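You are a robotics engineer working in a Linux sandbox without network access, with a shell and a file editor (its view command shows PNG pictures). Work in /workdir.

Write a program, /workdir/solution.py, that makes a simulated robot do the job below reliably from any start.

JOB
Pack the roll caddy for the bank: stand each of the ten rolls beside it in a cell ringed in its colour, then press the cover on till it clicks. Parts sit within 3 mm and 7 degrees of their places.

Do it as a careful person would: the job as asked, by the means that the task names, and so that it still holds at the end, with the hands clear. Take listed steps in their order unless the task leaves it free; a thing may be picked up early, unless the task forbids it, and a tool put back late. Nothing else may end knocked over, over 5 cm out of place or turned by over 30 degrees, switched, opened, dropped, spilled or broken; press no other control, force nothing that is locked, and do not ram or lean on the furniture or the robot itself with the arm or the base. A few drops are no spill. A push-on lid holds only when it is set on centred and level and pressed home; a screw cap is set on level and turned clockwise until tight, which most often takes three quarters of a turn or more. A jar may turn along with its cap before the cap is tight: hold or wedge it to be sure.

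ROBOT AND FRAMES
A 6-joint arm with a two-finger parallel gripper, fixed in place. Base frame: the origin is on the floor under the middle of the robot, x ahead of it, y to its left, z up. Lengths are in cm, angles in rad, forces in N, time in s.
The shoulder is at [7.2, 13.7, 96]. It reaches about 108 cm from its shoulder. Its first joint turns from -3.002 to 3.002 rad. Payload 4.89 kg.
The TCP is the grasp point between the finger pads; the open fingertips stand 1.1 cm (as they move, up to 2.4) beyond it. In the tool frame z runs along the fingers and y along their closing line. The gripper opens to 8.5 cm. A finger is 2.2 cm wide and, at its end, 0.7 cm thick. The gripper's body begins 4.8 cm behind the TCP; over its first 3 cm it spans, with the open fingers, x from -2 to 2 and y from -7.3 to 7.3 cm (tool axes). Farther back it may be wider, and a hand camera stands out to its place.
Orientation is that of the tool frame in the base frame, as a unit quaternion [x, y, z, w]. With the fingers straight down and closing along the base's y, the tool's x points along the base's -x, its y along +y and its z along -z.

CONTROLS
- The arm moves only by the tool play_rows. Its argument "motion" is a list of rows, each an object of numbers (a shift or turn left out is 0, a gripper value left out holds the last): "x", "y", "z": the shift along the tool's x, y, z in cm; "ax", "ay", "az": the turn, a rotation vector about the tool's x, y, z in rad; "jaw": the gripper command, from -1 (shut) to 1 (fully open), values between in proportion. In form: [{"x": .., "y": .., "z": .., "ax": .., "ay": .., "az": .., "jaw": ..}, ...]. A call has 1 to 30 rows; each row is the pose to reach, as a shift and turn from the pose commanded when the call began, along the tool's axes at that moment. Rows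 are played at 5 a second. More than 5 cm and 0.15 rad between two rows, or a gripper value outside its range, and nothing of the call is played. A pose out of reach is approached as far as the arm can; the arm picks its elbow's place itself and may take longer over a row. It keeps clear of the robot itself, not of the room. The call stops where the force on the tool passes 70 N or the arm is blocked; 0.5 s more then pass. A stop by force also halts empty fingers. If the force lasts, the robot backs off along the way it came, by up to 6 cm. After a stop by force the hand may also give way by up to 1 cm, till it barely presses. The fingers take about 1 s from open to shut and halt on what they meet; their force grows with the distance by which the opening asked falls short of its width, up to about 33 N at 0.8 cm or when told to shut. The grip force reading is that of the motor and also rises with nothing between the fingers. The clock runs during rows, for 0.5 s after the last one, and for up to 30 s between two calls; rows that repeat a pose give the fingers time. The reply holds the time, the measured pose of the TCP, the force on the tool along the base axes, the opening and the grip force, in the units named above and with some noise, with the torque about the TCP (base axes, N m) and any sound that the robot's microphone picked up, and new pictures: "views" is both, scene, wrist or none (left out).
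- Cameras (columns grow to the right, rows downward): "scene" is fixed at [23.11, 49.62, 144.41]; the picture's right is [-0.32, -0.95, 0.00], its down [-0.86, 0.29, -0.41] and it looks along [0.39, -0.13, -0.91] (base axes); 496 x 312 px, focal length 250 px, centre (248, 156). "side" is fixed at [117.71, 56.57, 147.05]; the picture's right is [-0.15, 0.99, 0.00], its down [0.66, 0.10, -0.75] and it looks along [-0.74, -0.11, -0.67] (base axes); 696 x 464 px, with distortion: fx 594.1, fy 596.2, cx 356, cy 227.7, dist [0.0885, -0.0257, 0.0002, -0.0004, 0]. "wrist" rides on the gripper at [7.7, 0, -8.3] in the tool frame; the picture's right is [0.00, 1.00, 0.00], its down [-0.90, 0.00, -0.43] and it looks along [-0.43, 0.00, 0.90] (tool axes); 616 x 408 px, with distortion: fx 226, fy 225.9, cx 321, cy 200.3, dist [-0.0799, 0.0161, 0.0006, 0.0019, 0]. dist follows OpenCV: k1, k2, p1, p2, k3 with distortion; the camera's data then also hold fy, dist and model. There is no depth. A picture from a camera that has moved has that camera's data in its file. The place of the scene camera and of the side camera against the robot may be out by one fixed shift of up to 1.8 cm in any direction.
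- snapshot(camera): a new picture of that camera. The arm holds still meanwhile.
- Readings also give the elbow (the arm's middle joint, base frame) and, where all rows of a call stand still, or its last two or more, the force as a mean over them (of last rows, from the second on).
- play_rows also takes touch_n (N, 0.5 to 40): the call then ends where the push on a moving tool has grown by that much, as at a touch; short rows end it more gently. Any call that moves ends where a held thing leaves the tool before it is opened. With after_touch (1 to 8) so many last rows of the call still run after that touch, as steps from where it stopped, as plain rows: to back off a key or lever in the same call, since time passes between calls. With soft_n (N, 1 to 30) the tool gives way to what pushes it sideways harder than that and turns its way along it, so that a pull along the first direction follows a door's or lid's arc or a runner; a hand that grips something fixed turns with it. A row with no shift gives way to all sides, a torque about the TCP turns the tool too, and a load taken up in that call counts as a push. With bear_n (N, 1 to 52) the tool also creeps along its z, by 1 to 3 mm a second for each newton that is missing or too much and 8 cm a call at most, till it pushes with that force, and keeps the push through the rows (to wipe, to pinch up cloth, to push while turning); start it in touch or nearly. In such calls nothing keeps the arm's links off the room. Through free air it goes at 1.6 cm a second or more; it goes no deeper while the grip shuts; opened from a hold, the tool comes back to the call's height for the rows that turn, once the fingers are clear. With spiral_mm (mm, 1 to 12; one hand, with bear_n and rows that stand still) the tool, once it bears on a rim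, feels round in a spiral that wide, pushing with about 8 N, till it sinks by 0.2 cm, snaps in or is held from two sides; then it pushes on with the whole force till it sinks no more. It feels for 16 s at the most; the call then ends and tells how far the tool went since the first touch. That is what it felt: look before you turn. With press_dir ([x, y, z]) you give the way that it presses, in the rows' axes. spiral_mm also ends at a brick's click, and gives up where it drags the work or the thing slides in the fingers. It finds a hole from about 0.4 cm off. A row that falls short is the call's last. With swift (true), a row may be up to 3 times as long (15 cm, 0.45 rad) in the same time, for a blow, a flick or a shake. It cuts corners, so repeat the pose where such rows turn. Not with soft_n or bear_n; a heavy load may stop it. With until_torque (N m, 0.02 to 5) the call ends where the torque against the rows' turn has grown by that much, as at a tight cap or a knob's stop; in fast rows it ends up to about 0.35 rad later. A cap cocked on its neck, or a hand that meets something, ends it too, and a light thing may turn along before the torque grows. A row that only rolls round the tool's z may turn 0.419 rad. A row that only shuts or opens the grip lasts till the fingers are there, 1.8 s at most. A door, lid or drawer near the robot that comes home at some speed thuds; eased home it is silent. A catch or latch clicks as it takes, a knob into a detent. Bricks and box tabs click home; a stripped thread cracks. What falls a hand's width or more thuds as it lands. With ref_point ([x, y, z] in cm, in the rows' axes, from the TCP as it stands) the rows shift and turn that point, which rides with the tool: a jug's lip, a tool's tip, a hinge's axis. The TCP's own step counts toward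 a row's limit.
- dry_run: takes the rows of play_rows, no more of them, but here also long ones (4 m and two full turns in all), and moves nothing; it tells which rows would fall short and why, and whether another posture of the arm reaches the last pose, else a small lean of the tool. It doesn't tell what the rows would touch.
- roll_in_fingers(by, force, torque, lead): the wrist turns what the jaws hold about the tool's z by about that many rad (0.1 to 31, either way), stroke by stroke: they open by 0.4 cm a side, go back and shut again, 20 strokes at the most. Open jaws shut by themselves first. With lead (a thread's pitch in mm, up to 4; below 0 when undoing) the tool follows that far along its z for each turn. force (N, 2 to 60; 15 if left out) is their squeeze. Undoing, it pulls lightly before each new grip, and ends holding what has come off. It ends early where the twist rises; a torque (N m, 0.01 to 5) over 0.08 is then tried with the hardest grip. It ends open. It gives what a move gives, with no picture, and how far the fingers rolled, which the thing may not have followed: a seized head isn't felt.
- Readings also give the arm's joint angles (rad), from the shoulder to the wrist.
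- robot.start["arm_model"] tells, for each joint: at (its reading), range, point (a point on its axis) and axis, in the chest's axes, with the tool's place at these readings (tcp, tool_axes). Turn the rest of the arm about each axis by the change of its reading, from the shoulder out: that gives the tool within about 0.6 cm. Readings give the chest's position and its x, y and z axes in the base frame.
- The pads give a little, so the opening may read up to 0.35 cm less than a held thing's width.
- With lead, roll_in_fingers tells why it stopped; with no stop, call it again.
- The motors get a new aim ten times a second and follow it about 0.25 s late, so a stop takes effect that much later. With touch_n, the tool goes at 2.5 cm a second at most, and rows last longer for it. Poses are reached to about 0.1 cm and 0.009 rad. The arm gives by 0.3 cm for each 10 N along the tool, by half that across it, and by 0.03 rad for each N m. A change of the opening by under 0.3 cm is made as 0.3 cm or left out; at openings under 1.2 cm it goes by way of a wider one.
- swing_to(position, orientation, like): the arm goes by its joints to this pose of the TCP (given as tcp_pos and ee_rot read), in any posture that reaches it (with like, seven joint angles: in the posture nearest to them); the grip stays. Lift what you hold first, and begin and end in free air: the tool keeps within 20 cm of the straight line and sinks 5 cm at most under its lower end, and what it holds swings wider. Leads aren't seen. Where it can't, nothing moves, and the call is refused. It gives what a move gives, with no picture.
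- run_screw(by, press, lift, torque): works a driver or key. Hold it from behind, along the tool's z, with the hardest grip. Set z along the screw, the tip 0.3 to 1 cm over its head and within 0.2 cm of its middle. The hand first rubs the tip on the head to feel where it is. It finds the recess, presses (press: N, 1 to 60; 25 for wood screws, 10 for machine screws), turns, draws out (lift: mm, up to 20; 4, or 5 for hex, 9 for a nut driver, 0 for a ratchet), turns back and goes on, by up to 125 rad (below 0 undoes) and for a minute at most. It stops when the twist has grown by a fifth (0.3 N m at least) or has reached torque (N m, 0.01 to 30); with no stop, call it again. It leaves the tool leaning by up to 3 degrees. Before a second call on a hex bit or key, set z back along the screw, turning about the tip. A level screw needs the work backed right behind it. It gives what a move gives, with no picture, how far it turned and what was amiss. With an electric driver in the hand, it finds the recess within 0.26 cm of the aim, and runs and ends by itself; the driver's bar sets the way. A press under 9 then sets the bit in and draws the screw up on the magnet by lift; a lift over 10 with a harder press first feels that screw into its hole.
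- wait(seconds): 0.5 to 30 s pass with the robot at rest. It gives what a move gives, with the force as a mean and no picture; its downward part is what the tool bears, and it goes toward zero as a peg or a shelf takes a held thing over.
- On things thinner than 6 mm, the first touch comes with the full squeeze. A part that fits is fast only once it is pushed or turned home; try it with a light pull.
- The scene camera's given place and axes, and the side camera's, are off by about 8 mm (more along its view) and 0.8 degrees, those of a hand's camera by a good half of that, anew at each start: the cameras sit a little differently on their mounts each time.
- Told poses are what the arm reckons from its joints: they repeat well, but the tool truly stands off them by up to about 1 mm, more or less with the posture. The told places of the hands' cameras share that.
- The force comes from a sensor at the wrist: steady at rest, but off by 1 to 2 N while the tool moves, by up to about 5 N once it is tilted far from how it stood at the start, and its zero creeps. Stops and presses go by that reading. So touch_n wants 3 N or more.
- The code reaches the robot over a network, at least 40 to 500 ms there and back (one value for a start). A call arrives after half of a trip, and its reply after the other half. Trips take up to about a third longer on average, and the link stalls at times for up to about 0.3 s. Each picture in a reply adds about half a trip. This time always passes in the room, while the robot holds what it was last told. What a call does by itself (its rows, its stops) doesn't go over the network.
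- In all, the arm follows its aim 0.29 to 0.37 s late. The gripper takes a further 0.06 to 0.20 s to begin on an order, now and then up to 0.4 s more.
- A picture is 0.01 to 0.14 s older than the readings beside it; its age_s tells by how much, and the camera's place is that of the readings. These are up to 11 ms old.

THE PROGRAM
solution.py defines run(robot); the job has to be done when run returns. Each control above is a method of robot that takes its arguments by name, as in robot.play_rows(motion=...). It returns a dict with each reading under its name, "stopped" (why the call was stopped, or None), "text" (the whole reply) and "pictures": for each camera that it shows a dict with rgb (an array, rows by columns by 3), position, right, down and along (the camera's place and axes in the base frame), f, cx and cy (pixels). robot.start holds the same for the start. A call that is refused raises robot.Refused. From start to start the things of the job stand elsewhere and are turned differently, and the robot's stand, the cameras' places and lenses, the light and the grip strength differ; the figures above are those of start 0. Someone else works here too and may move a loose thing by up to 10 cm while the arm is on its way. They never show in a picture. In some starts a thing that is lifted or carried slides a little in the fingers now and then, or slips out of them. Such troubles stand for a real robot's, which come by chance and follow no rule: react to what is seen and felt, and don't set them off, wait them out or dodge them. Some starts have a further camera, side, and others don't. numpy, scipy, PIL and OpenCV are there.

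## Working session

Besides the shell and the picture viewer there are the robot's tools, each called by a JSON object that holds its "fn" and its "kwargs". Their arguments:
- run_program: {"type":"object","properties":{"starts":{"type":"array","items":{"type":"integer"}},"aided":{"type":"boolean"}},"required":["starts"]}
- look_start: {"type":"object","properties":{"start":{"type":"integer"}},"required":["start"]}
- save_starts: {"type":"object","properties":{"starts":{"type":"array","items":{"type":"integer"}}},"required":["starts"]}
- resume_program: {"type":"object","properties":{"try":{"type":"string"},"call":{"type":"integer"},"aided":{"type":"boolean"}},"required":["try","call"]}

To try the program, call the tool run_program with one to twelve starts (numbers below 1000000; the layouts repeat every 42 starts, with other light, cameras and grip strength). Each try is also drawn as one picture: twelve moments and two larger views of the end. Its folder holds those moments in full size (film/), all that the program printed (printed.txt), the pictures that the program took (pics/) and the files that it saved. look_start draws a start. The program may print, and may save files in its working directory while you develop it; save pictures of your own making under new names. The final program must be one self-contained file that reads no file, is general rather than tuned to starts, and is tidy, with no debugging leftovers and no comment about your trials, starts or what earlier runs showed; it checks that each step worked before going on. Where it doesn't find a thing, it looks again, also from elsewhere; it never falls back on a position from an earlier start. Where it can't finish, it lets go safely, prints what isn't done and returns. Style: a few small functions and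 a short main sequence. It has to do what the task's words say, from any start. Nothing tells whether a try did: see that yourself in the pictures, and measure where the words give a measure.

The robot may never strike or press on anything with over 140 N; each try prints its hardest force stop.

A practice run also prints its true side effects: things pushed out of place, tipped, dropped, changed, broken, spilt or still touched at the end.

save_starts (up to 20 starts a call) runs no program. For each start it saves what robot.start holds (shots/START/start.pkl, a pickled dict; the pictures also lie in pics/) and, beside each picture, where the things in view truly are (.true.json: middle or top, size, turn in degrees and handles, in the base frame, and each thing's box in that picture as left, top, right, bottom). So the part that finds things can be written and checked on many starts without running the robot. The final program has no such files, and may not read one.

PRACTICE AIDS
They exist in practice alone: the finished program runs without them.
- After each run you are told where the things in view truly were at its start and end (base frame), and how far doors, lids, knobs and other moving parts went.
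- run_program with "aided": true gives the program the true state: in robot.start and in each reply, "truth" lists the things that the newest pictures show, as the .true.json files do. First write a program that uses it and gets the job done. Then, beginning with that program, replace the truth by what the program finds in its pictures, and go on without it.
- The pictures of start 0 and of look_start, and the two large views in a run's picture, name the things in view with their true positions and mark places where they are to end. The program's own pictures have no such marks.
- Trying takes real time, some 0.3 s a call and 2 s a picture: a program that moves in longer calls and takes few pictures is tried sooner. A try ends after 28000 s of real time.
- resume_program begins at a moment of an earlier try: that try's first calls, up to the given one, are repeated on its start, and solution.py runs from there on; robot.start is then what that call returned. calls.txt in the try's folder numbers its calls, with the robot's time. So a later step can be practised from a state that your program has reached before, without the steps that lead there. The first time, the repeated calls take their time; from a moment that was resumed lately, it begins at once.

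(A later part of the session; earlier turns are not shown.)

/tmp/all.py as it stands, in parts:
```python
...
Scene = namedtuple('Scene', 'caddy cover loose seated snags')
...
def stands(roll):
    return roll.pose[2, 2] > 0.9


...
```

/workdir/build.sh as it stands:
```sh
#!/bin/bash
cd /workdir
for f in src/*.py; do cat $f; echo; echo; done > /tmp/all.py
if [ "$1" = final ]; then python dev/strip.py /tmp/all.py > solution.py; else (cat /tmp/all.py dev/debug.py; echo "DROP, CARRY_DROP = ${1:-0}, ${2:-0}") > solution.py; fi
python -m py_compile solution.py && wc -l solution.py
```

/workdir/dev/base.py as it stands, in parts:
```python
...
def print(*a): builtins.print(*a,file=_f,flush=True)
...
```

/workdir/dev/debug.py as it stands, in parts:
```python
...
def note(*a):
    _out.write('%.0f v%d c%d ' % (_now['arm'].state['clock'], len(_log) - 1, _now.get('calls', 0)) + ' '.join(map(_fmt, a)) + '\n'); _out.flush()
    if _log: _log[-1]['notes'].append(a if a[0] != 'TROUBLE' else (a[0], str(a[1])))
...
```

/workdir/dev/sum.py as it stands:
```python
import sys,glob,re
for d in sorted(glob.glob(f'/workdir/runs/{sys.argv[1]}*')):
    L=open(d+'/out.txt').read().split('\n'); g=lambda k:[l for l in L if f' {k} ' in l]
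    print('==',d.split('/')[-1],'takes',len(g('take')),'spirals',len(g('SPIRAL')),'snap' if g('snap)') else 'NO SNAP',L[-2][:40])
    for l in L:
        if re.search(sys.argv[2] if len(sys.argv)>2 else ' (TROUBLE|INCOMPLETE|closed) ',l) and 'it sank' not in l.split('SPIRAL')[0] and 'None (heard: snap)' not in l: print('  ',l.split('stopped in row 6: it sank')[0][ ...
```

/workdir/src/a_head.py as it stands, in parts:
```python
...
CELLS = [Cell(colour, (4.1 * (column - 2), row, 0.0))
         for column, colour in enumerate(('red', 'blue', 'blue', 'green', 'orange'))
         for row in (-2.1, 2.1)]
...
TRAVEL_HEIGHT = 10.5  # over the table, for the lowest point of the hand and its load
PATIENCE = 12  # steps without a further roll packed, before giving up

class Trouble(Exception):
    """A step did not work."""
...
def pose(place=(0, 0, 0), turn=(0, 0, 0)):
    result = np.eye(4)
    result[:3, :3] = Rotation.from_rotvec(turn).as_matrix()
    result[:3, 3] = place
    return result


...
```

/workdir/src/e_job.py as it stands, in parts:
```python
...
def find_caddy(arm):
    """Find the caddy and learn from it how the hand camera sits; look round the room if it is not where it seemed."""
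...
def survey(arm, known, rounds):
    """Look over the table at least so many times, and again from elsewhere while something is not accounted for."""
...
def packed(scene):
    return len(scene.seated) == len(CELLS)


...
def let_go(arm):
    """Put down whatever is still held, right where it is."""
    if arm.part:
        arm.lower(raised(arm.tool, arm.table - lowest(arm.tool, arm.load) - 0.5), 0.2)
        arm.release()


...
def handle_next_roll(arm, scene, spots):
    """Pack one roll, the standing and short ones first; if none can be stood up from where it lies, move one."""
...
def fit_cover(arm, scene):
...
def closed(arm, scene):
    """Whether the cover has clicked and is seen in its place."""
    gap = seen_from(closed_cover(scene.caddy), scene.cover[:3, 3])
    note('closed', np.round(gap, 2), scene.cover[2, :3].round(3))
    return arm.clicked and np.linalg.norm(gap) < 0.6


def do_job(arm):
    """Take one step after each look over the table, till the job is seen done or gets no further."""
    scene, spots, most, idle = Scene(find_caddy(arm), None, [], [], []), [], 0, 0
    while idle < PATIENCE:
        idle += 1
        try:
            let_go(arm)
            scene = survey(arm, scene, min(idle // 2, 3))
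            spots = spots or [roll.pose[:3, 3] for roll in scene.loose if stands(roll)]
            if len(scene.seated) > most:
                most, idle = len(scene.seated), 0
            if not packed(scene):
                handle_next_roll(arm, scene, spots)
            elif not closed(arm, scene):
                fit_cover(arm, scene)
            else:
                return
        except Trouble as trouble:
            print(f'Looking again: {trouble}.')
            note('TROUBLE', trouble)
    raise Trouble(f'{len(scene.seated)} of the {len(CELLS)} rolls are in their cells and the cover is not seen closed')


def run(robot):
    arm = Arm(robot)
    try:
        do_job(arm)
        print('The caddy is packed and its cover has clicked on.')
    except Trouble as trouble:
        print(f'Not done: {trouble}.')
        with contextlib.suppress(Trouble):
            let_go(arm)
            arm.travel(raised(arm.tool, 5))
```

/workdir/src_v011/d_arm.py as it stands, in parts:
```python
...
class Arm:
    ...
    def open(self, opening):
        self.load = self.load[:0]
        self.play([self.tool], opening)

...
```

{"fn": "run_program", "kwargs": {"starts": [22,23,24,25,26,27], "aided": true}}

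```text
start 22: the program ran to its end; ended at 959 s after 394 calls; force stops 0; side effects: none; picture: runs/012_start22/film.png
truly, at the start (base frame, cm): roll caddy middle [60.0, 55.4, 77.8], turned -47.0 degrees; red coin roll middle [38.3, 63.0, 79.9], turned -81.0 degrees; red coin roll middle [44.2, 66.5, 79.9], turned 66.0 degrees; blue coin roll middle [72.1, 42.0, 77.5], turned -135.0 degrees; blue coin roll middle [69.0, 38.9, 77.5], turned -135.0 degrees; blue coin roll middle [65.9, 35.8, 77.5], turned -135.0 degrees; blue coin roll middle [62.7, 32.7, 77.5], turned -135.0 degrees; green coin roll middle [29.3, 73.1, 79.4], turned -91.0 degrees; green coin roll middle [50.7, 66.8, 79.4], turned 72.0 degrees; orange coin roll middle [46.8, 62.8, 79.6], turned 134.0 degrees; orange coin roll middle [37.5, 74.3, 79.6], turned 71.0 degrees; caddy cover middle [46.2, 49.2, 80.6], turned -40.0 degrees
truly, at the end (base frame, cm): roll caddy middle [60.0, 55.4, 77.8], turned -47.0 degrees; red coin roll middle [53.0, 60.1, 80.7], turned -101.0 degrees; red coin roll middle [56.1, 62.9, 80.7], turned 58.0 degrees; blue coin roll middle [55.8, 57.0, 80.8], turned 72.0 degrees; blue coin roll middle [61.5, 56.9, 80.8], turned 12.0 degrees; blue coin roll middle [58.8, 59.9, 80.8], turned -57.0 degrees; blue coin roll middle [58.4, 54.0, 80.8], turned 144.0 degrees; green coin roll middle [61.3, 50.9, 80.2], turned -119.0 degrees; green coin roll middle [64.4, 53.8, 80.2], turned 53.0 degrees; orange coin roll middle [64.0, 47.9, 80.4], turned 148.0 degrees; orange coin roll middle [67.0, 50.8, 80.4], turned -1.0 degrees; caddy cover middle [60.0, 55.4, 82.8], turned -47.0 degrees; nickel middle [58.0, 73.5, 76.5], turned -45.0 degrees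; nickel middle [59.9, 71.6, 76.5], turned 5.0 degrees; nickel middle [60.0, 75.5, 76.5], turned 105.0 degrees; coin tray middle [61.2, 72.5, 77.3], turned -45.0 degrees
Looking again: the green roll slipped out of the fingers.
Looking again: the orange roll slipped out of the fingers.
Looking again: the orange roll slipped out of the fingers.
Looking again: the orange roll slipped out of the fingers.
Looking again: the orange roll slipped out of the fingers.
Looking again: the orange roll slipped out of the fingers.
Looking again: the red roll slipped out of the fingers.
Looking again: the blue roll slipped out of the fingers.
Looking again: the blue roll slipped out of the fingers.
Looking again: the blue roll slipped out of the fingers.
Looking again: the cover slipped out of the fingers.
The caddy is packed and its cover has clicked on.

start 23: the program ran to its end; ended at 1078 s after 417 calls; force stops 0; side effects: none; picture: runs/012_start23/film.png
truly, at the start (base frame, cm): roll caddy middle [51.2, 70.8, 77.8], turned -47.0 degrees; red coin roll middle [28.3, 89.1, 79.9], turned 79.0 degrees; red coin roll middle [29.2, 79.0, 79.9], turned -38.0 degrees; blue coin roll middle [64.2, 57.1, 77.5], turned -130.0 degrees; blue coin roll middle [61.4, 53.8, 77.5], turned -130.0 degrees; blue coin roll middle [58.6, 50.4, 77.5], turned -130.0 degrees; blue coin roll middle [55.8, 47.0, 77.5], turned -130.0 degrees; green coin roll middle [31.5, 82.8, 79.4], turned -159.0 degrees; green coin roll middle [36.3, 78.5, 79.4], turned -94.0 degrees; orange coin roll middle [30.9, 72.6, 79.6], turned 157.0 degrees; orange coin roll middle [38.0, 88.4, 79.6], turned 16.0 degrees; caddy cover middle [41.6, 62.9, 80.6], turned -45.0 degrees;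 roll rest middle [60.0, 52.1, 76.4], turned -40.0 degrees
truly, at the end (base frame, cm): roll caddy middle [51.2, 70.8, 77.8], turned -47.0 degrees; red coin roll middle [47.3, 78.4, 80.7], turned 61.0 degrees; red coin roll middle [44.2, 75.4, 80.7], turned -33.0 degrees; blue coin roll middle [52.8, 72.3, 80.8], turned 2.0 degrees; blue coin roll middle [49.7, 69.5, 80.8], turned 165.0 degrees; blue coin roll middle [47.0, 72.5, 80.8], turned 83.0 degrees; blue coin roll middle [50.0, 75.3, 80.8], turned 158.0 degrees; green coin roll middle [52.5, 66.4, 80.2], turned -176.0 degrees; green coin roll middle [55.6, 69.3, 80.2], turned -111.0 degrees; orange coin roll middle [55.3, 63.4, 80.4], turned 140.0 degrees; orange coin roll middle [58.4, 66.2, 80.4], turned 60.0 degrees; caddy cover middle [51.2, 70.8, 82.8], turned -47.0 degrees; nickel middle [50.9, 87.7, 76.5], turned -45.0 degrees; nickel middle [52.8, 85.8, 76.5], turned 5.0 degrees; nickel middle [54.7, 83.9, 76.5], turned 55.0 degrees; coin tray middle [54.1, 86.6, 77.3], turned -45.0 degrees
Looking again: the orange roll slipped out of the fingers.
Looking again: the orange roll slipped out of the fingers.
Looking again: the orange roll slipped out of the fingers.
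Looking again: the orange roll slipped out of the fingers.
Looking again: the red roll slipped out of the fingers.
Looking again: the red roll slipped out of the fingers.
Looking again: the blue roll slipped out of the fingers.
Looking again: the blue roll slipped out of the fingers.
Looking again: the blue roll slipped out of the fingers.
Looking again: the blue roll slipped out of the fingers.
Looking again: the cover slipped out of the fingers.
Looking again: the cover slipped out of the fingers.
The caddy is packed and its cover has clicked on.

start 24: the program ran to its end; ended at 1192 s after 485 calls; force stops 0; side effects: none; picture: runs/012_start24/film.png
truly, at the start (base frame, cm): roll caddy middle [54.7, 53.4, 77.8], turned -41.0 degrees; red coin roll middle [27.5, 75.0, 79.9], turned -95.0 degrees; red coin roll middle [39.2, 59.7, 79.9], turned 36.0 degrees; blue coin roll middle [67.4, 36.2, 77.5], turned -143.0 degrees; blue coin roll middle [63.9, 33.5, 77.5], turned -143.0 degrees; blue coin roll middle [60.4, 30.8, 77.5], turned -143.0 degrees; blue coin roll middle [56.9, 28.1, 77.5], turned -143.0 degrees; green coin roll middle [28.0, 61.3, 79.4], turned -138.0 degrees; green coin roll middle [44.1, 66.6, 79.4], turned -100.0 degrees; orange coin roll middle [34.3, 64.6, 79.6], turned -84.0 degrees; orange coin roll middle [38.0, 71.5, 79.6], turned -6.0 degrees; caddy cover middle [44.2, 45.3, 80.6], turned -46.0 degrees
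truly, at the end (base frame, cm): roll caddy middle [54.7, 53.4, 77.8], turned -41.0 degrees; red coin roll middle [49.9, 60.4, 80.7], turned -114.0 degrees; red coin roll middle [47.2, 57.2, 80.7], turned 25.0 degrees; blue coin roll middle [53.3, 51.8, 80.8], turned 39.0 degrees; blue coin roll middle [53.0, 57.7, 80.8], turned 79.0 degrees; blue coin roll middle [50.4, 54.5, 80.8], turned -77.0 degrees; blue coin roll middle [56.1, 54.9, 80.8], turned 148.0 degrees; green coin roll middle [59.3, 52.3, 80.2], turned -150.0 degrees; green coin roll middle [56.5, 49.1, 80.2], turned -154.0 degrees; orange coin roll middle [62.4, 49.6, 80.4], turned -130.0 degrees; orange coin roll middle [59.6, 46.4, 80.4], turned -38.0 degrees; caddy cover middle [54.7, 53.4, 82.8], turned -41.0 degrees; nickel middle [54.4, 70.0, 76.5], turned -45.0 degrees; nickel middle [56.4, 68.1, 76.5], turned 5.0 degrees; nickel middle [56.4, 72.0, 76.5], turned 105.0 degrees; coin tray middle [57.6, 68.9, 77.3], turned -45.0 degrees
Looking again: the green roll slipped out of the fingers.
Looking again: the green roll slipped out of the fingers.
Looking again: the green roll slipped out of the fingers.
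Looking again: the green roll slipped out of the fingers.
Looking again: the green roll slipped out of the fingers.
Looking again: the orange roll slipped out of the fingers.
Looking again: the orange roll slipped out of the fingers.
Looking again: the red roll slipped out of the fingers.
Looking again: the blue roll slipped out of the fingers.
Looking again: the blue roll slipped out of the fingers.
Looking again: the blue roll slipped out of the fingers.
Looking again: the blue roll slipped out of the fingers.
Looking again: the blue roll slipped out of the fingers.
The caddy is packed and its cover has clicked on.

start 25: the program ran to its end; ended at 1506 s after 661 calls; force stops 0; side effects: none; picture: runs/012_start25/film.png
truly, at the start (base frame, cm): roll caddy middle [63.7, 58.9, 77.8], turned -48.0 degrees; red coin roll middle [36.8, 67.8, 79.9], turned -141.0 degrees; red coin roll middle [49.7, 68.5, 79.9], turned 134.0 degrees; blue coin roll middle [78.0, 48.4, 77.5], turned -127.0 degrees; blue coin roll middle [75.4, 44.9, 77.5], turned -127.0 degrees; blue coin roll middle [72.7, 41.3, 77.5], turned -127.0 degrees; blue coin roll middle [70.1, 37.8, 77.5], turned -127.0 degrees; green coin roll middle [31.0, 69.3, 79.4], turned 3.0 degrees; green coin roll middle [54.9, 73.5, 79.4], turned -96.0 degrees; orange coin roll middle [44.0, 66.3, 79.6], turned -80.0 degrees; orange coin roll middle [47.8, 80.8, 79.6], turned 66.0 degrees; caddy cover middle [52.6, 50.4, 80.6], turned -45.0 degrees
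truly, at the end (base frame, cm): roll caddy middle [63.7, 58.9, 77.8], turned -48.0 degrees; red coin roll middle [56.6, 63.6, 80.7], turned -156.0 degrees; red coin roll middle [59.8, 66.4, 80.7], turned 128.0 degrees; blue coin roll middle [78.0, 48.2, 77.5], turned -129.0 degrees; blue coin roll middle [59.4, 60.5, 80.8], turned -71.0 degrees; blue coin roll middle [62.1, 57.4, 80.8], turned -37.0 degrees; blue coin roll middle [65.2, 60.2, 80.8], turned 11.0 degrees; green coin roll middle [64.8, 54.5, 80.2], turned -15.0 degrees; green coin roll middle [67.9, 57.2, 80.2], turned 31.0 degrees; orange coin roll middle [67.5, 51.3, 80.4], turned 149.0 degrees; orange coin roll middle [70.7, 54.1, 80.4], turned 55.0 degrees; caddy cover middle [52.6, 50.4, 80.6], turned -45.0 degrees; nickel middle [65.3, 73.3, 76.5], turned 55.0 degrees; nickel middle [63.4, 75.2, 76.5], turned 5.0 degrees; coin tray middle [64.7, 76.0, 77.3], turned -45.0 degrees; nickel middle [61.5, 77.1, 76.5], turned -45.0 degrees
Looking again: the green roll slipped out of the fingers.
Looking again: the green roll slipped out of the fingers.
Looking again: the orange roll slipped out of the fingers.
Looking again: the orange roll slipped out of the fingers.
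Looking again: the orange roll slipped out of the fingers.
Looking again: the orange roll slipped out of the fingers.
Looking again: the orange roll slipped out of the fingers.
Looking again: the red roll slipped out of the fingers.
Looking again: the orange roll slipped out of the fingers.
Looking again: the blue roll slipped out of the fingers.
Looking again: the blue roll slipped out of the fingers.
Looking again: the blue roll slipped out of the fingers.
Looking again: the blue roll slipped out of the fingers.
Looking again: the blue roll slipped out of the fingers.
Looking again: the blue roll slipped out of the fingers.
Looking again: the blue roll slipped out of the fingers.
Looking again: the blue roll slipped out of the fingers.
Looking again: the blue roll slipped out of the fingers.
Looking again: the blue roll slipped out of the fingers.
Looking again: the blue roll slipped out of the fingers.
Looking again: the blue roll slipped out of the fingers.
Looking again: the blue roll slipped out of the fingers.
Not done: 8 of the 10 rolls are in their cells and the cover is not seen closed.

start 26: the program ran to its end; ended at 761 s after 338 calls; force stops 0; side effects: none; picture: runs/012_start26/film.png
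truly, at the start (base frame, cm): roll caddy middle [47.5, 67.5, 77.8], turned -49.0 degrees; red coin roll middle [29.4, 82.2, 79.9], turned -163.0 degrees; red coin roll middle [31.4, 75.4, 79.9], turned -166.0 degrees; blue coin roll middle [60.2, 52.5, 77.5], turned -127.0 degrees; blue coin roll middle [57.6, 48.9, 77.5], turned -127.0 degrees; blue coin roll middle [54.9, 45.4, 77.5], turned -127.0 degrees; blue coin roll middle [52.3, 41.9, 77.5], turned -127.0 degrees; green coin roll middle [22.2, 81.5, 79.4], turned 87.0 degrees; green coin roll middle [36.1, 82.7, 79.4], turned -13.0 degrees; orange coin roll middle [21.6, 69.5, 79.6], turned 6.0 degrees; orange coin roll middle [25.7, 86.8, 79.6], turned -87.0 degrees; caddy cover middle [36.9, 59.1, 80.6], turned -43.0 degrees; roll rest middle [56.2, 47.2, 76.4], turned -37.0 degrees
truly, at the end (base frame, cm): roll caddy middle [47.5, 67.5, 77.8], turned -49.0 degrees; red coin roll middle [43.8, 75.1, 80.7], turned 178.0 degrees; red coin roll middle [40.6, 72.3, 80.7], turned -176.0 degrees; blue coin roll middle [43.2, 69.3, 80.8], turned 80.0 degrees; blue coin roll middle [45.9, 66.2, 80.8], turned 120.0 degrees; blue coin roll middle [49.1, 68.8, 80.8], turned 121.0 degrees; blue coin roll middle [46.4, 72.0, 80.8], turned 50.0 degrees; green coin roll middle [51.8, 65.7, 80.2], turned 68.0 degrees; green coin roll middle [48.6, 63.0, 80.2], turned -23.0 degrees; orange coin roll middle [51.2, 60.0, 80.4], turned 24.0 degrees; orange coin roll middle [54.4, 62.6, 80.4], turned -86.0 degrees; caddy cover middle [47.5, 67.5, 82.8], turned -49.0 degrees; nickel middle [47.4, 84.1, 76.5], turned -45.0 degrees; nickel middle [49.3, 82.2, 76.5], turned 5.0 degrees; nickel middle [51.2, 80.3, 76.5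], turned 55.0 degrees; coin tray middle [50.6, 83.1, 77.3], turned -45.0 degrees
Looking again: the green roll slipped out of the fingers.
Looking again: the green roll slipped out of the fingers.
Looking again: the green roll slipped out of the fingers.
Looking again: the orange roll slipped out of the fingers.
Looking again: the orange roll slipped out of the fingers.
Looking again: the orange roll slipped out of the fingers.
Looking again: the blue roll slipped out of the fingers.
The caddy is packed and its cover has clicked on.

start 27: the program ran to its end; ended at 1295 s after 578 calls; force stops 0; side effects: none; picture: runs/012_start27/film.png
truly, at the start (base frame, cm): roll caddy middle [48.2, 61.0, 77.8], turned -45.0 degrees; red coin roll middle [25.0, 74.0, 79.9], turned -97.0 degrees; red coin roll middle [32.5, 65.7, 79.9], turned 73.0 degrees; blue coin roll middle [58.3, 45.8, 77.5], turned -127.0 degrees; blue coin roll middle [55.6, 42.3, 77.5], turned -127.0 degrees; blue coin roll middle [52.9, 38.9, 77.5], turned -127.0 degrees; blue coin roll middle [50.2, 35.4, 77.5], turned -127.0 degrees; green coin roll middle [16.7, 71.1, 79.4], turned -79.0 degrees; green coin roll middle [32.1, 72.6, 79.4], turned -93.0 degrees; orange coin roll middle [28.3, 68.6, 79.6], turned 134.0 degrees; orange coin roll middle [36.0, 78.1, 79.6], turned 18.0 degrees; caddy cover middle [39.0, 51.8, 80.6], turned -45.0 degrees; nickel middle [47.4, 77.1, 76.5], turned -45.0 degrees; nickel middle [49.3, 75.2, 76.5], turned 5.0 degrees; nickel middle [51.2, 73.3, 76.5], turned 55.0 degrees; coin tray middle [50.6, 76.0, 77.3], turned -45.0 degrees
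truly, at the end (base frame, cm): roll caddy middle [48.3, 60.8, 77.8], turned -45.0 degrees; red coin roll middle [41.0, 65.2, 80.7], turned -104.0 degrees; red coin roll middle [43.9, 68.2, 80.7], turned 78.0 degrees; blue coin roll middle [46.8, 59.3, 80.8], turned 170.0 degrees; blue coin roll middle [43.8, 62.2, 80.8], turned 75.0 degrees; blue coin roll middle [49.8, 62.4, 80.8], turned 135.0 degrees; blue coin roll middle [46.9, 65.2, 80.8], turned 75.0 degrees; green coin roll middle [52.7, 59.4, 80.2], turned -120.0 degrees; green coin roll middle [49.6, 56.4, 80.2], turned -112.0 degrees; orange coin roll middle [55.6, 56.5, 80.4], turned 131.0 degrees; orange coin roll middle [52.6, 53.6, 80.4], turned -55.0 degrees; caddy cover middle [48.3, 60.8, 82.8], turned -45.0 degrees; nickel middle [47.4, 77.1, 76.5], turned -45.0 degrees; nickel middle [49.3, 75.2, 76.5], turned 5.0 degrees; nickel middle [49.4, 79.1, 76.5], turned 105.0 degrees; coin tray middle [50.6, 76.0, 77.3], turned -45.0 degrees
Looking again: the green roll slipped out of the fingers.
Looking again: the green roll slipped out of the fingers.
Looking again: the orange roll slipped out of the fingers.
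Looking again: the orange roll slipped out of the fingers.
Looking again: the red roll slipped out of the fingers.
Looking again: the red roll slipped out of the fingers.
Looking again: the red roll slipped out of the fingers.
Looking again: the red roll slipped out of the fingers.
Looking again: the blue roll slipped out of the fingers.
Looking again: the blue roll slipped out of the fingers.
Looking again: the blue roll slipped out of the fingers.
Looking again: the blue roll slipped out of the fingers.
Looking again: the blue roll slipped out of the fingers.
Looking again: the blue roll slipped out of the fingers.
Looking again: the cover slipped out of the fingers.
Looking again: the cover slipped out of the fingers.
Looking again: the cover slipped out of the fingers.
Looking again: the cover is not where it was seen.
Looking again: the cover slipped out of the fingers.
Looking again: the cover slipped out of the fingers.
Looking again: the cover slipped out of the fingers.
The caddy is packed and its cover has clicked on.
```

```bash
cd /workdir && python dev/sum.py 012 ' (INCOMPLETE|closed|SPIRAL|not where) ' | cut -c1-140; grep -E "sunk blue|take|TROUBLE" runs/012_start25/out.txt | tail -22 | cut -c1-170; grep -E "cover|caddy" runs/012_start27/out.txt | tail -32 | grep -v REPLY| cut -c1-150
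```

```text
== 012_start22 takes 22 spirals 0 snap 958 v111 c394 END 728.32
   886 v102 c361 closed [ -4.75 -14.37  -2.2 ] [0. 0. 1.]
   912 v106 c373 closed [ -5.12 -14.22  -2.2 ] [0. 0. 1.]
   958 v111 c394 closed [-0.04 -0.01  0.  ] [0. 0. 1.]
== 012_start23 takes 23 spirals 0 snap 1077 v118 c417 END 758.24
   972 v105 c372 closed [ -0.7 -12.5  -2.2] [0. 0. 1.]
   1000 v109 c384 closed [ -0.05 -12.23  -2.2 ] [0. 0. 1.]
   1028 v113 c396 closed [ -0.03 -12.21  -2.2 ] [0. 0. 1.]
   1077 v118 c417 closed [-0.01  0.    0.  ] [0. 0. 1.]
== 012_start24 takes 25 spirals 1 snap 1192 v141 c485 END 910.18
   1138 v133 c456 SPIRAL [-0.04 -0.04  0.05] (-0.60 0.80 1.50) 
   1149 v136 c464 closed [ -2.69 -12.94  -2.2 ] [0. 0. 1.]
   1192 v141 c485 closed [-0.01 -0.03  0.  ] [0. 0. 1.]
== 012_start25 takes 32 spirals 1 NO SNAP 1506 v206 c661 END 1189.71
   429 v68 c199 INCOMPLETE (6 3)
   804 v105 c355 SPIRAL [-0.04 -0.08 -0.16] (3.40 0.10 5.10) None
== 012_start26 takes 18 spirals 0 snap 761 v95 c338 END 608.12
   719 v90 c316 closed [ -0.53 -13.51  -2.2 ] [0. 0. 1.]
   761 v95 c338 closed [-0.01 -0.01  0.  ] [0. 0. 1.]
== 012_start27 takes 32 spirals 1 snap 1294 v178 c578 END 1011.42
   198 v24 c76 SPIRAL [-0.   -0.08 -0.06] (-0.30 1.70 2.40) None
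   980 v121 c428 closed [ -0.08 -12.97  -2.2 ] [0. 0. 1.]
   1010 v125 c440 closed [  0.16 -12.72  -2.2 ] [0. 0. 1.]
   1033 v129 c452 closed [ -0.   -12.86  -2.2 ] [0. 0. 1.]
   1058 v133 c464 closed [ -0.04 -13.05  -2.2 ] [0. 0. 1.]
   1066 v134 c466 TROUBLE the cover is not where it was seen
   1082 v140 c478 closed [ -9.09 -16.96  -2.2 ] [0. 0. 1.]
   1122 v147 c496 closed [ -9.22 -17.01  -2.2 ] [0. 0. 1.]
   1171 v157 c520 closed [ -9.89 -17.24  -2.2 ] [0. 0. 1.]
   1224 v167 c544 closed [-10.09 -15.77  -2.2 ] [0. 0. 1.]
   1294 v178 c578 closed [ 0.   -0.01  0.  ] [0. 0. 1.]
994 v134 c446 sunk blue [ 0.    0.   -0.   -0.    0.73  0.77  0.   -0.01  0.    0.  ]
1011 v135 c449 take blue roll S0.89[75.26 44.8  77.5 ]e[-0.04 -0.1  -0.  ] [75.26 44.81 77.46]e[-0.04 -0.09 -0.04]
1022 v135 c454 TROUBLE the blue roll slipped out of the fingers
1049 v144 c473 sunk blue [ 0.    0.   -0.    0.    0.72  0.72  0.   -0.01  0.    0.  ]
1071 v145 c475 take blue roll S0.95[75.17 44.77 77.51]e[-0.03 -0.03  0.01] [75.19 44.78 77.46]e[-0.01 -0.02 -0.04]
1082 v145 c480 TROUBLE the blue roll slipped out of the fingers
1109 v154 c499 sunk blue [ 0.    0.   -0.   -0.    0.74  0.75  0.   -0.02  0.    0.  ]
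1130 v155 c501 take blue roll S0.95[75.02 44.91 77.51]e[-0.08 -0.09  0.01] [75.03 44.9  77.47]e[-0.07 -0.1  -0.03]
1185 v164 c531 sunk blue [ 0.    0.   -0.   -0.    0.74  0.77  0.   -0.02  0.    0.  ]
1209 v165 c534 take blue roll S0.91[43.88 71.06 77.2 ]e[-0.02  0.06  0.1 ] [43.91 70.98 77.18]e[ 0.01 -0.02  0.08]
1221 v165 c539 TROUBLE the blue roll slipped out of the fingers
1250 v174 c559 sunk blue [ 0.    0.   -0.   -0.    0.73  0.76  0.   -0.01  0.    0.  ]
1276 v175 c562 take blue roll S0.89[43.46 71.43 77.22]e[-0.04  0.03  0.12] [43.49 71.35 77.22]e[-0.01 -0.05  0.12]
1288 v175 c567 TROUBLE the blue roll slipped out of the fingers
1317 v184 c587 sunk blue [ 0.    0.   -0.    0.    0.71  0.76  0.   -0.01  0.    0.  ]
1342 v185 c590 take blue roll S0.88[42.46 71.97 77.21]e[-0.04  0.07  0.11] [42.51 71.9  77.21]e[0.01 0.   0.11]
1354 v185 c595 TROUBLE the blue roll slipped out of the fingers
1383 v194 c615 sunk blue [ 0.    0.   -0.   -0.    0.74  0.77  0.   -0.01  0.    0.  ]
1407 v195 c618 take blue roll S0.90[41.14 73.07 77.22]e[-0.06  0.07  0.12] [41.16 72.98 77.21]e[-0.04 -0.02  0.11]
1418 v195 c623 TROUBLE the blue roll slipped out of the fingers
1448 v204 c643 sunk blue [ 0.    0.   -0.    0.    0.75  0.75  0.   -0.01  0.    0.  ]
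1472 v205 c646 take blue roll S0.90[40.49 73.5  77.21]e[-0.01  0.1   0.11] [40.5  73.41 77.2 ]e[0.   0.01 0.1 ]
994 v122 c430 take cover S0.83[39.07 51.75 76.06]e[ 0.07 -0.05  0.06] [39.06 51.77 76.06]e[ 0.06 -0.03  0.06]
1002 v122 c434 TROUBLE the cover slipped out of the fingers
1010 v125 c440 caddy S0.95[48.3  60.88 79.66]e[-0.    0.08  0.06]
1010 v125 c440 cover S0.84[39.44 51.75 76.06]e[0.04 0.05 0.06]
1018 v126 c442 take cover S0.81[39.43 51.73 76.06]e[0.03 0.03 0.06] [39.44 51.75 76.06]e[0.04 0.05 0.06]
1026 v126 c446 TROUBLE the cover slipped out of the fingers
1033 v129 c452 caddy S0.94[48.29 60.89 79.66]e[-0.01  0.09  0.06]
1033 v129 c452 cover S0.82[39.23 51.75 76.06]e[0.03 0.05 0.06]
1042 v130 c454 take cover S0.81[39.24 51.73 76.06]e[0.04 0.03 0.06] [39.23 51.75 76.06]e[0.03 0.05 0.06]
1050 v130 c458 TROUBLE the cover slipped out of the fingers
1058 v133 c464 caddy S0.96[48.3  60.9  79.66]e[-0.    0.1   0.06]
1058 v133 c464 cover S0.82[39.07 51.67 76.06]e[0.07 0.07 0.06]
1066 v134 c466 take cover S0.34[39.56 52.14 76.06]e[ 9.76 -3.16  0.06] [39.07 51.67 76.06]e[ 9.27 -3.63  0.06]
1066 v134 c466 TROUBLE the cover is not where it was seen
1082 v140 c478 caddy S0.91[48.28 60.87 79.66]e[-0.02  0.07  0.06]
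1082 v140 c478 cover S0.77[29.86 55.3  76.06]e[0.06 0.   0.06]
1097 v141 c480 take cover S0.93[29.85 55.33 76.06]e[0.05 0.03 0.06] [29.86 55.3  76.06]e[0.06 0.   0.06]
1106 v141 c484 TROUBLE the cover slipped out of the fingers
1122 v147 c496 caddy S0.90[48.3  60.89 79.66]e[-0.    0.09  0.06]
1122 v147 c496 cover S0.81[29.75 55.39 76.06]e[ 0.05 -0.01  0.06]
1137 v148 c498 take cover S0.93[29.73 55.4  76.06]e[0.03 0.   0.06] [29.75 55.39 76.06]e[ 0.05 -0.01  0.06]
1145 v148 c502 TROUBLE the cover slipped out of the fingers
1171 v157 c520 caddy S0.91[48.29 60.87 79.66]e[-0.01  0.07  0.06]
1171 v157 c520 cover S0.82[29.11 55.67 76.06]e[ 0.01 -0.03  0.06]
1190 v158 c522 take cover S0.92[29.12 55.67 76.06]e[ 0.02 -0.03  0.06] [29.11 55.67 76.06]e[ 0.01 -0.03  0.06]
1199 v158 c526 TROUBLE the cover slipped out of the fingers
1224 v167 c544 caddy S0.94[48.29 60.87 79.66]e[-0.01  0.07  0.06]
1224 v167 c544 cover S0.86[30.   56.83 76.06]e[0.   0.03 0.06]
1242 v168 c546 take cover S0.93[30.   56.83 76.06]e[0.   0.03 0.06] [30.   56.83 76.06]e[0.   0.03 0.06]
1252 v169 c552 grip cover S0.83[48.32 60.81 86.59]e[ 0.1   0.01 -0.01] S0.83[48.32 60.81 86.59]e[ 0.1   0.01 -0.01] [48.34 60.78 86.6 ]e[ 0.11 -0.01 -
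1294 v178 c578 caddy S0.84[48.28 60.88 79.66]e[-0.02  0.08  0.06]
1294 v178 c578 cover S0.85[48.27 60.87 78.26]e[-0.03  0.07  0.06]
```

```bash
cd /workdir && python - <<'E'
import glob,re,collections
S=collections.defaultdict(list)
for f in glob.glob('runs/01[12]_*/out.txt'):
    for l in open(f):
        m=re.search(r' (take \w+|lineup|caddy|cover|grip \w+)( roll)? S([\d.]+)',l)
        if m: S[m.group(1)].append(float(m.group(3)))
for k,v in S.items(): print(k,len(v),sorted(v)[:6])
f='src/e_job.py'; s=open(f).read()
i=s.index('def do_job'); j=s.index('def run(')
s=s[:i]+'''def do_job(arm):
    """Take one step after each look over the table, till the job is seen done or gets no further."""
    scene, spots, most, idle = Scene(find_caddy(arm), None, [], [], []), [], 0, 0
    while idle <= PATIENCE:
        idle += 1
        try:
            let_go(arm)
            scene = survey(arm, scene, min(idle // 2, 3))
            spots = spots or [roll.pose[:3, 3] for roll in scene.loose if stands(roll)]
            if len(scene.seated) > most:
                most, idle = len(scene.seated), 0
            if packed(scene) and closed(arm, scene):
                return
            if idle <= PATIENCE:
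                fit_cover(arm, scene) if packed(scene) else handle_next_roll(arm, scene, spots)
        except Trouble as trouble:
            print(f'Looking again: {trouble}.')
            note('TROUBLE', trouble)
    raise Trouble(f'{len(scene.seated)} of the {len(CELLS)} rolls are in their cells and the cover is not seen closed')


'''+s[j:]
open(f,'w').write(s)
f='src/a_head.py'; s=open(f).read(); s=s.replace('PATIENCE = 12','PATIENCE = 10'); open(f,'w').write(s)
E
./build.sh 0 0.25
```

```text
caddy 297 [0.66, 0.67, 0.68, 0.68, 0.69, 0.71]
cover 297 [0.33, 0.46, 0.47, 0.47, 0.47, 0.48]
take green 49 [0.61, 0.62, 0.63, 0.65, 0.66, 0.66]
grip green 32 [0.47, 0.55, 0.63, 0.65, 0.68, 0.69]
lineup 174 [0.79, 0.8, 0.8, 0.81, 0.82, 0.83]
take orange 56 [0.66, 0.67, 0.71, 0.71, 0.72, 0.76]
grip orange 32 [0.5, 0.61, 0.68, 0.76, 0.77, 0.78]
take red 42 [0.62, 0.65, 0.66, 0.66, 0.66, 0.67]
grip red 32 [0.66, 0.68, 0.7, 0.7, 0.72, 0.72]
take blue 107 [0.71, 0.73, 0.75, 0.77, 0.8, 0.8]
grip blue 63 [0.36, 0.39, 0.44, 0.48, 0.49, 0.49]
take cover 26 [0.34, 0.75, 0.75, 0.76, 0.78, 0.79]
grip cover 15 [0.3, 0.76, 0.78, 0.81, 0.81, 0.81]
1146 solution.py
```

{"fn": "run_program", "kwargs": {"starts": [28,29,30,31,32,33], "aided": true}}

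```text
start 28: the program ran to its end; ended at 2268 s after 765 calls; force stops 0; side effects: return was dropped, not set down; return was dropped, not set down; return was dropped, not set down; picture: runs/013_start28/film.png
truly, at the start (base frame, cm): roll caddy middle [58.8, 50.3, 77.8], turned -45.0 degrees; red coin roll middle [40.4, 60.3, 79.9], turned 105.0 degrees; red coin roll middle [44.1, 56.4, 79.9], turned 17.0 degrees; blue coin roll middle [72.9, 34.2, 77.5], turned -150.0 degrees; blue coin roll middle [69.1, 32.0, 77.5], turned -150.0 degrees; blue coin roll middle [65.2, 29.9, 77.5], turned -150.0 degrees; blue coin roll middle [61.4, 27.7, 77.5], turned -150.0 degrees; green coin roll middle [34.1, 71.3, 79.4], turned -5.0 degrees; green coin roll middle [49.1, 60.5, 79.4], turned 112.0 degrees; orange coin roll middle [38.0, 50.7, 79.6], turned 167.0 degrees; orange coin roll middle [38.1, 66.6, 79.6], turned -51.0 degrees; caddy cover middle [48.8, 41.3, 80.6], turned -43.0 degrees; roll rest middle [67.2, 30.9, 76.4], turned -60.0 degrees
truly, at the end (base frame, cm): roll caddy middle [58.8, 50.4, 77.8], turned -45.0 degrees; red coin roll middle [38.3, 59.4, 77.0], turned -152.0 degrees; red coin roll middle [51.6, 54.7, 80.7], turned 13.0 degrees; blue coin roll middle [54.4, 51.8, 80.8], turned -116.0 degrees; blue coin roll middle [57.4, 54.8, 80.8], turned 25.0 degrees; blue coin roll middle [60.4, 51.9, 80.8], turned 144.0 degrees; blue coin roll middle [57.3, 48.9, 80.8], turned 5.0 degrees; green coin roll middle [60.0, 46.0, 80.3], turned -45.0 degrees; green coin roll middle [63.3, 49.1, 80.3], turned 107.0 degrees; orange coin roll middle [66.2, 46.0, 80.4], turned 180.0 degrees; orange coin roll middle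 [62.5, 45.2, 81.4], turned -122.0 degrees; caddy cover middle [47.0, 42.0, 80.6], turned -44.0 degrees; nickel middle [58.9, 67.7, 76.5], turned -53.0 degrees; nickel middle [60.6, 65.6, 76.5], turned -3.0 degrees; nickel middle [61.1, 69.4, 76.5], turned 97.0 degrees; coin tray middle [62.0, 66.3, 77.3], turned -54.0 degrees
Looking again: the green roll slipped out of the fingers.
Looking again: the orange roll slipped out of the fingers.
Looking again: the orange roll does not go into its cell.
Looking again: the orange roll slipped out of the fingers.
Looking again: the orange roll slipped out of the fingers.
Looking again: the orange roll does not go into its cell.
Looking again: the orange roll slipped out of the fingers.
Looking again: the red roll slipped out of the fingers.
Looking again: the red roll slipped out of the fingers.
Looking again: the blue roll slipped out of the fingers.
Looking again: the blue roll slipped out of the fingers.
Looking again: no roll was found that the hand can take.
Looking again: no roll was found that the hand can take.
Looking again: no roll was found that the hand can take.
Looking again: no roll was found that the hand can take.
Looking again: no roll was found that the hand can take.
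Looking again: no roll was found that the hand can take.
Looking again: no roll was found that the hand can take.
Looking again: no roll was found that the hand can take.
Looking again: no roll was found that the hand can take.
Looking again: no roll was found that the hand can take.
Looking again: no roll was found that the hand can take.
Not done: 8 of the 10 rolls are in their cells and the cover is not seen closed.

start 29: the program ran to its end; ended at 1598 s after 561 calls; force stops 0; side effects: none; picture: runs/013_start29/film.png
truly, at the start (base frame, cm): roll caddy middle [61.8, 53.2, 77.8], turned -43.0 degrees; red coin roll middle [44.2, 59.6, 79.9], turned -5.0 degrees; red coin roll middle [46.5, 70.6, 79.9], turned 9.0 degrees; blue coin roll middle [75.2, 35.9, 77.5], turned -136.0 degrees; blue coin roll middle [72.0, 32.8, 77.5], turned -136.0 degrees; blue coin roll middle [68.8, 29.8, 77.5], turned -136.0 degrees; blue coin roll middle [65.7, 26.7, 77.5], turned -136.0 degrees; green coin roll middle [50.4, 65.2, 79.4], turned 151.0 degrees; green coin roll middle [53.9, 68.3, 79.4], turned 69.0 degrees; orange coin roll middle [40.0, 54.3, 79.6], turned 95.0 degrees; orange coin roll middle [33.6, 72.7, 79.6], turned 4.0 degrees; caddy cover middle [51.6, 45.9, 80.6], turned -45.0 degrees; roll rest middle [70.4, 31.3, 76.4], turned -46.0 degrees
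truly, at the end (base frame, cm): roll caddy middle [61.8, 53.2, 77.8], turned -43.0 degrees; red coin roll middle [54.4, 57.3, 80.7], turned -18.0 degrees; red coin roll middle [49.7, 59.5, 77.0], turned -3.0 degrees; blue coin roll middle [63.3, 54.7, 80.8], turned 147.0 degrees; blue coin roll middle [60.2, 57.5, 80.8], turned 18.0 degrees; blue coin roll middle [57.4, 54.4, 80.8], turned -33.0 degrees; blue coin roll middle [60.5, 51.6, 80.8], turned 18.0 degrees; green coin roll middle [63.5, 48.8, 80.2], turned 128.0 degrees; green coin roll middle [66.3, 51.9, 80.2], turned 52.0 degrees; orange coin roll middle [45.7, 53.4, 86.8], turned 75.0 degrees; orange coin roll middle [66.4, 46.0, 80.4], turned -59.0 degrees; caddy cover middle [51.5, 45.8, 80.6], turned -45.0 degrees; nickel middle [61.5, 70.0, 76.5], turned -45.0 degrees; nickel middle [63.4, 68.1, 76.5], turned 5.0 degrees; nickel middle [63.5, 72.0, 76.5], turned 105.0 degrees; coin tray middle [64.7, 68.9, 77.3], turned -45.0 degrees
Looking again: the green roll slipped out of the fingers.
Looking again: the orange roll slipped out of the fingers.
Looking again: the red roll slipped out of the fingers.
Looking again: the blue roll does not go into its cell.
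Looking again: no roll was found that the hand can take.
Looking again: no roll was found that the hand can take.
Looking again: no roll was found that the hand can take.
Looking again: no roll was found that the hand can take.
Looking again: no roll was found that the hand can take.
Looking again: no roll was found that the hand can take.
Looking again: no roll was found that the hand can take.
Looking again: no roll was found that the hand can take.
Looking again: no roll was found that the hand can take.
Looking again: no roll was found that the hand can take.
Looking again: no roll was found that the hand can take.
Not done: 8 of the 10 rolls are in their cells and the cover is not seen closed.

start 30: the program ran to its end; ended at 1673 s after 632 calls; force stops 0; side effects: return on the floor; return was dropped, not set down; return was dropped, not set down; picture: runs/013_start30/film.png
truly, at the start (base frame, cm): roll caddy middle [47.3, 67.3, 77.8], turned -45.0 degrees; red coin roll middle [20.6, 87.6, 79.9], turned -158.0 degrees; red coin roll middle [31.6, 76.7, 79.9], turned -26.0 degrees; blue coin roll middle [60.0, 55.0, 77.5], turned -131.0 degrees; blue coin roll middle [57.1, 51.7, 77.5], turned -131.0 degrees; blue coin roll middle [54.2, 48.4, 77.5], turned -131.0 degrees; blue coin roll middle [51.2, 45.1, 77.5], turned -131.0 degrees; green coin roll middle [23.9, 70.7, 79.4], turned -144.0 degrees; green coin roll middle [39.5, 82.9, 79.4], turned -90.0 degrees; orange coin roll middle [26.4, 74.3, 79.6], turned 8.0 degrees; orange coin roll middle [31.4, 84.2, 79.6], turned 115.0 degrees; caddy cover middle [35.7, 58.1, 80.6], turned -44.0 degrees
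truly, at the end (base frame, cm): roll caddy middle [47.3, 67.3, 77.8], turned -45.0 degrees; red coin roll middle [40.0, 71.7, 80.7], turned -173.0 degrees; red coin roll middle [45.3, 72.6, 80.6], turned -133.0 degrees; blue coin roll middle [48.7, 68.8, 80.8], turned 15.0 degrees; blue coin roll middle [14.3, 25.7, 1.1], turned -40.0 degrees; blue coin roll middle [42.9, 68.6, 80.8], turned 75.0 degrees; blue coin roll middle [45.8, 65.8, 80.8], turned -163.0 degrees; green coin roll middle [48.7, 62.9, 80.2], turned -169.0 degrees; green coin roll middle [51.7, 65.9, 80.2], turned -115.0 degrees; orange coin roll middle [51.5, 60.0, 80.4], turned -57.0 degrees; orange coin roll middle [54.6, 62.9, 80.4], turned 140.0 degrees; caddy cover middle [35.7, 58.1, 80.6], turned -44.0 degrees; nickel middle [47.4, 84.1, 76.5], turned -45.0 degrees; nickel middle [49.3, 82.2, 76.5], turned 5.0 degrees; nickel middle [49.4, 86.1, 76.5], turned 105.0 degrees; coin tray middle [50.6, 83.1, 77.3], turned -45.0 degrees
Looking again: the green roll slipped out of the fingers.
Looking again: the red roll slipped out of the fingers.
Looking again: the blue roll slipped out of the fingers.
Looking again: the blue roll slipped out of the fingers.
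Looking again: the blue roll slipped out of the fingers.
Looking again: the blue roll does not go into its cell.
Looking again: the blue roll slipped out of the fingers.
Looking again: the blue roll does not go into its cell.
Looking again: the blue roll does not go into its cell.
Looking again: the blue roll does not go into its cell.
Looking again: the blue roll slipped out of the fingers.
Looking again: the blue roll slipped out of the fingers.
Looking again: no roll was found that the hand can take.
Looking again: no roll was found that the hand can take.
Looking again: no roll was found that the hand can take.
Not done: 8 of the 10 rolls are in their cells and the cover is not seen closed.

start 31: the program ran to its end; ended at 2117 s after 651 calls; force stops 0; side effects: return on the floor; return was dropped, not set down; return was dropped, not set down; return was dropped, not set down; picture: runs/013_start31/film.png
truly, at the start (base frame, cm): roll caddy middle [51.3, 71.3, 77.8], turned -47.0 degrees; red coin roll middle [27.2, 87.9, 79.9], turned 113.0 degrees; red coin roll middle [31.1, 83.1, 79.9], turned -80.0 degrees; blue coin roll middle [65.4, 57.3, 77.5], turned -137.0 degrees; blue coin roll middle [62.1, 54.3, 77.5], turned -137.0 degrees; blue coin roll middle [58.9, 51.3, 77.5], turned -137.0 degrees; blue coin roll middle [55.7, 48.3, 77.5], turned -137.0 degrees; green coin roll middle [20.6, 87.3, 79.4], turned 51.0 degrees; green coin roll middle [36.6, 84.0, 79.4], turned 0.0 degrees; orange coin roll middle [28.3, 75.9, 79.6], turned -92.0 degrees; orange coin roll middle [33.5, 89.3, 79.6], turned -28.0 degrees; caddy cover middle [44.1, 61.9, 80.6], turned -45.0 degrees
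truly, at the end (base frame, cm): roll caddy middle [51.3, 71.3, 77.8], turned -47.0 degrees; red coin roll middle [47.3, 78.7, 80.7], turned 96.0 degrees; red coin roll middle [44.2, 75.8, 80.7], turned -75.0 degrees; blue coin roll middle [52.9, 72.7, 80.8], turned 53.0 degrees; blue coin roll middle [79.9, 58.7, 1.1], turned 148.0 degrees; blue coin roll middle [50.1, 75.7, 80.8], turned 84.0 degrees; blue coin roll middle [49.9, 69.8, 80.8], turned 55.0 degrees; green coin roll middle [55.7, 69.8, 80.2], turned 24.0 degrees; green coin roll middle [48.1, 74.6, 80.5], turned 45.0 degrees; orange coin roll middle [55.4, 63.9, 80.4], turned -109.0 degrees; orange coin roll middle [58.6, 66.7, 80.4], turned 155.0 degrees; caddy cover middle [44.1, 61.9, 80.6], turned -45.0 degrees; nickel middle [50.9, 87.7, 76.5], turned -45.0 degrees; nickel middle [52.8, 85.8, 76.5], turned 5.0 degrees; nickel middle [52.9, 89.7, 76.5], turned 105.0 degrees; coin tray middle [54.1, 86.6, 77.3], turned -45.0 degrees
Looking again: the green roll slipped out of the fingers.
Looking again: the orange roll slipped out of the fingers.
Looking again: the red roll slipped out of the fingers.
Looking again: the blue roll slipped out of the fingers.
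Looking again: the blue roll slipped out of the fingers.
Looking again: the blue roll slipped out of the fingers.
Looking again: the orange roll slipped out of the fingers.
Looking again: no roll was found that the hand can take.
Looking again: no roll was found that the hand can take.
Looking again: no roll was found that the hand can take.
Looking again: no roll was found that the hand can take.
Looking again: no roll was found that the hand can take.
Looking again: no roll was found that the hand can take.
Looking again: no roll was found that the hand can take.
Looking again: no roll was found that the hand can take.
Looking again: no roll was found that the hand can take.
Looking again: no roll was found that the hand can take.
Looking again: no roll was found that the hand can take.
Not done: 8 of the 10 rolls are in their cells and the cover is not seen closed.

start 32: the program ran to its end; ended at 1038 s after 415 calls; force stops 0; side effects: none; picture: runs/013_start32/film.png
truly, at the start (base frame, cm): roll caddy middle [62.4, 53.9, 77.8], turned -45.0 degrees; red coin roll middle [33.3, 58.4, 79.9], turned -90.0 degrees; red coin roll middle [54.6, 66.5, 79.9], turned -114.0 degrees; blue coin roll middle [78.2, 38.9, 77.5], turned -131.0 degrees; blue coin roll middle [75.3, 35.6, 77.5], turned -131.0 degrees; blue coin roll middle [72.4, 32.3, 77.5], turned -131.0 degrees; blue coin roll middle [69.5, 29.0, 77.5], turned -131.0 degrees; green coin roll middle [39.5, 61.2, 79.4], turned -66.0 degrees; green coin roll middle [45.4, 56.1, 79.4], turned -65.0 degrees; orange coin roll middle [37.6, 56.0, 79.6], turned 180.0 degrees; orange coin roll middle [40.1, 76.3, 79.6], turned -139.0 degrees; caddy cover middle [55.4, 41.5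, 80.6], turned 137.0 degrees
truly, at the end (base frame, cm): roll caddy middle [62.4, 53.9, 77.8], turned -45.0 degrees; red coin roll middle [55.1, 58.2, 80.7], turned -96.0 degrees; red coin roll middle [58.1, 61.2, 80.7], turned -109.0 degrees; blue coin roll middle [57.9, 55.3, 80.8], turned -179.0 degrees; blue coin roll middle [63.9, 55.4, 80.8], turned -56.0 degrees; blue coin roll middle [61.0, 58.3, 80.8], turned -46.0 degrees; blue coin roll middle [60.8, 52.4, 80.8], turned 35.0 degrees; green coin roll middle [66.8, 52.4, 80.2], turned -80.0 degrees; green coin roll middle [63.8, 49.5, 80.2], turned 54.0 degrees; orange coin roll middle [69.7, 49.6, 80.4], turned 164.0 degrees; orange coin roll middle [66.7, 46.6, 80.4], turned -175.0 degrees; caddy cover middle [62.4, 53.9, 82.8], turned 135.0 degrees; nickel middle [61.5, 70.0, 76.5], turned -45.0 degrees; nickel middle [63.4, 68.1, 76.5], turned 5.0 degrees; nickel middle [63.5, 72.0, 76.5], turned 105.0 degrees; coin tray middle [64.7, 68.9, 77.3], turned -45.0 degrees
Looking again: the green roll slipped out of the fingers.
Looking again: the green roll slipped out of the fingers.
Looking again: the green roll slipped out of the fingers.
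Looking again: the green roll slipped out of the fingers.
Looking again: the green roll slipped out of the fingers.
Looking again: the blue roll slipped out of the fingers.
Looking again: the cover slipped out of the fingers.
Looking again: the cover is not where it was seen.
Looking again: the cover is not where it was seen.
Looking again: the hand cannot get at the cover.
The caddy is packed and its cover has clicked on.

start 33: the program ran to its end; ended at 1272 s after 478 calls; force stops 0; side effects: none; picture: runs/013_start33/film.png
truly, at the start (base frame, cm): roll caddy middle [47.5, 66.7, 77.8], turned -48.0 degrees; red coin roll middle [33.2, 88.0, 79.9], turned -145.0 degrees; red coin roll middle [34.4, 74.8, 79.9], turned -108.0 degrees; blue coin roll middle [62.9, 56.7, 77.5], turned -135.0 degrees; blue coin roll middle [59.8, 53.6, 77.5], turned -135.0 degrees; blue coin roll middle [56.7, 50.5, 77.5], turned -135.0 degrees; blue coin roll middle [53.6, 47.4, 77.5], turned -135.0 degrees; green coin roll middle [24.7, 80.5, 79.4], turned -179.0 degrees; green coin roll middle [36.9, 84.0, 79.4], turned -78.0 degrees; orange coin roll middle [29.1, 68.9, 79.6], turned -4.0 degrees; orange coin roll middle [27.0, 90.2, 79.6], turned -123.0 degrees; caddy cover middle [39.0, 58.8, 80.6], turned -45.0 degrees; roll rest middle [58.2, 52.1, 76.4], turned -45.0 degrees
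truly, at the end (base frame, cm): roll caddy middle [47.5, 66.7, 77.8], turned -48.0 degrees; red coin roll middle [43.6, 74.3, 80.7], turned -170.0 degrees; red coin roll middle [34.6, 76.1, 77.0], turned -135.0 degrees; blue coin roll middle [46.3, 71.3, 80.8], turned 141.0 degrees; blue coin roll middle [45.9, 65.4, 80.8], turned 122.0 degrees; blue coin roll middle [49.1, 68.2, 80.8], turned 2.0 degrees; blue coin roll middle [43.2, 68.4, 80.8], turned 52.0 degrees; green coin roll middle [48.7, 62.2, 80.2], turned 153.0 degrees; green coin roll middle [51.9, 65.1, 80.2], turned -95.0 degrees; orange coin roll middle [51.5, 59.2, 80.4], turned -112.0 degrees; orange coin roll middle [54.6, 62.0, 80.4], turned -91.0 degrees; caddy cover middle [39.0, 58.8, 80.6], turned -45.0 degrees; nickel middle [47.4, 84.1, 76.5], turned -45.0 degrees; nickel middle [49.3, 82.2, 76.5], turned 5.0 degrees; nickel middle [49.4, 86.1, 76.5], turned 105.0 degrees; coin tray middle [50.6, 83.1, 77.3], turned -45.0 degrees
Looking again: the red roll slipped out of the fingers.
Looking again: the red roll slipped out of the fingers.
Looking again: no roll was found that the hand can take.
Looking again: no roll was found that the hand can take.
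Looking again: no roll was found that the hand can take.
Looking again: no roll was found that the hand can take.
Looking again: no roll was found that the hand can take.
Looking again: no roll was found that the hand can take.
Looking again: no roll was found that the hand can take.
Looking again: no roll was found that the hand can take.
Looking again: no roll was found that the hand can take.
Looking again: no roll was found that the hand can take.
Looking again: no roll was found that the hand can take.
Not done: 9 of the 10 rolls are in their cells and the cover is not seen closed.
```

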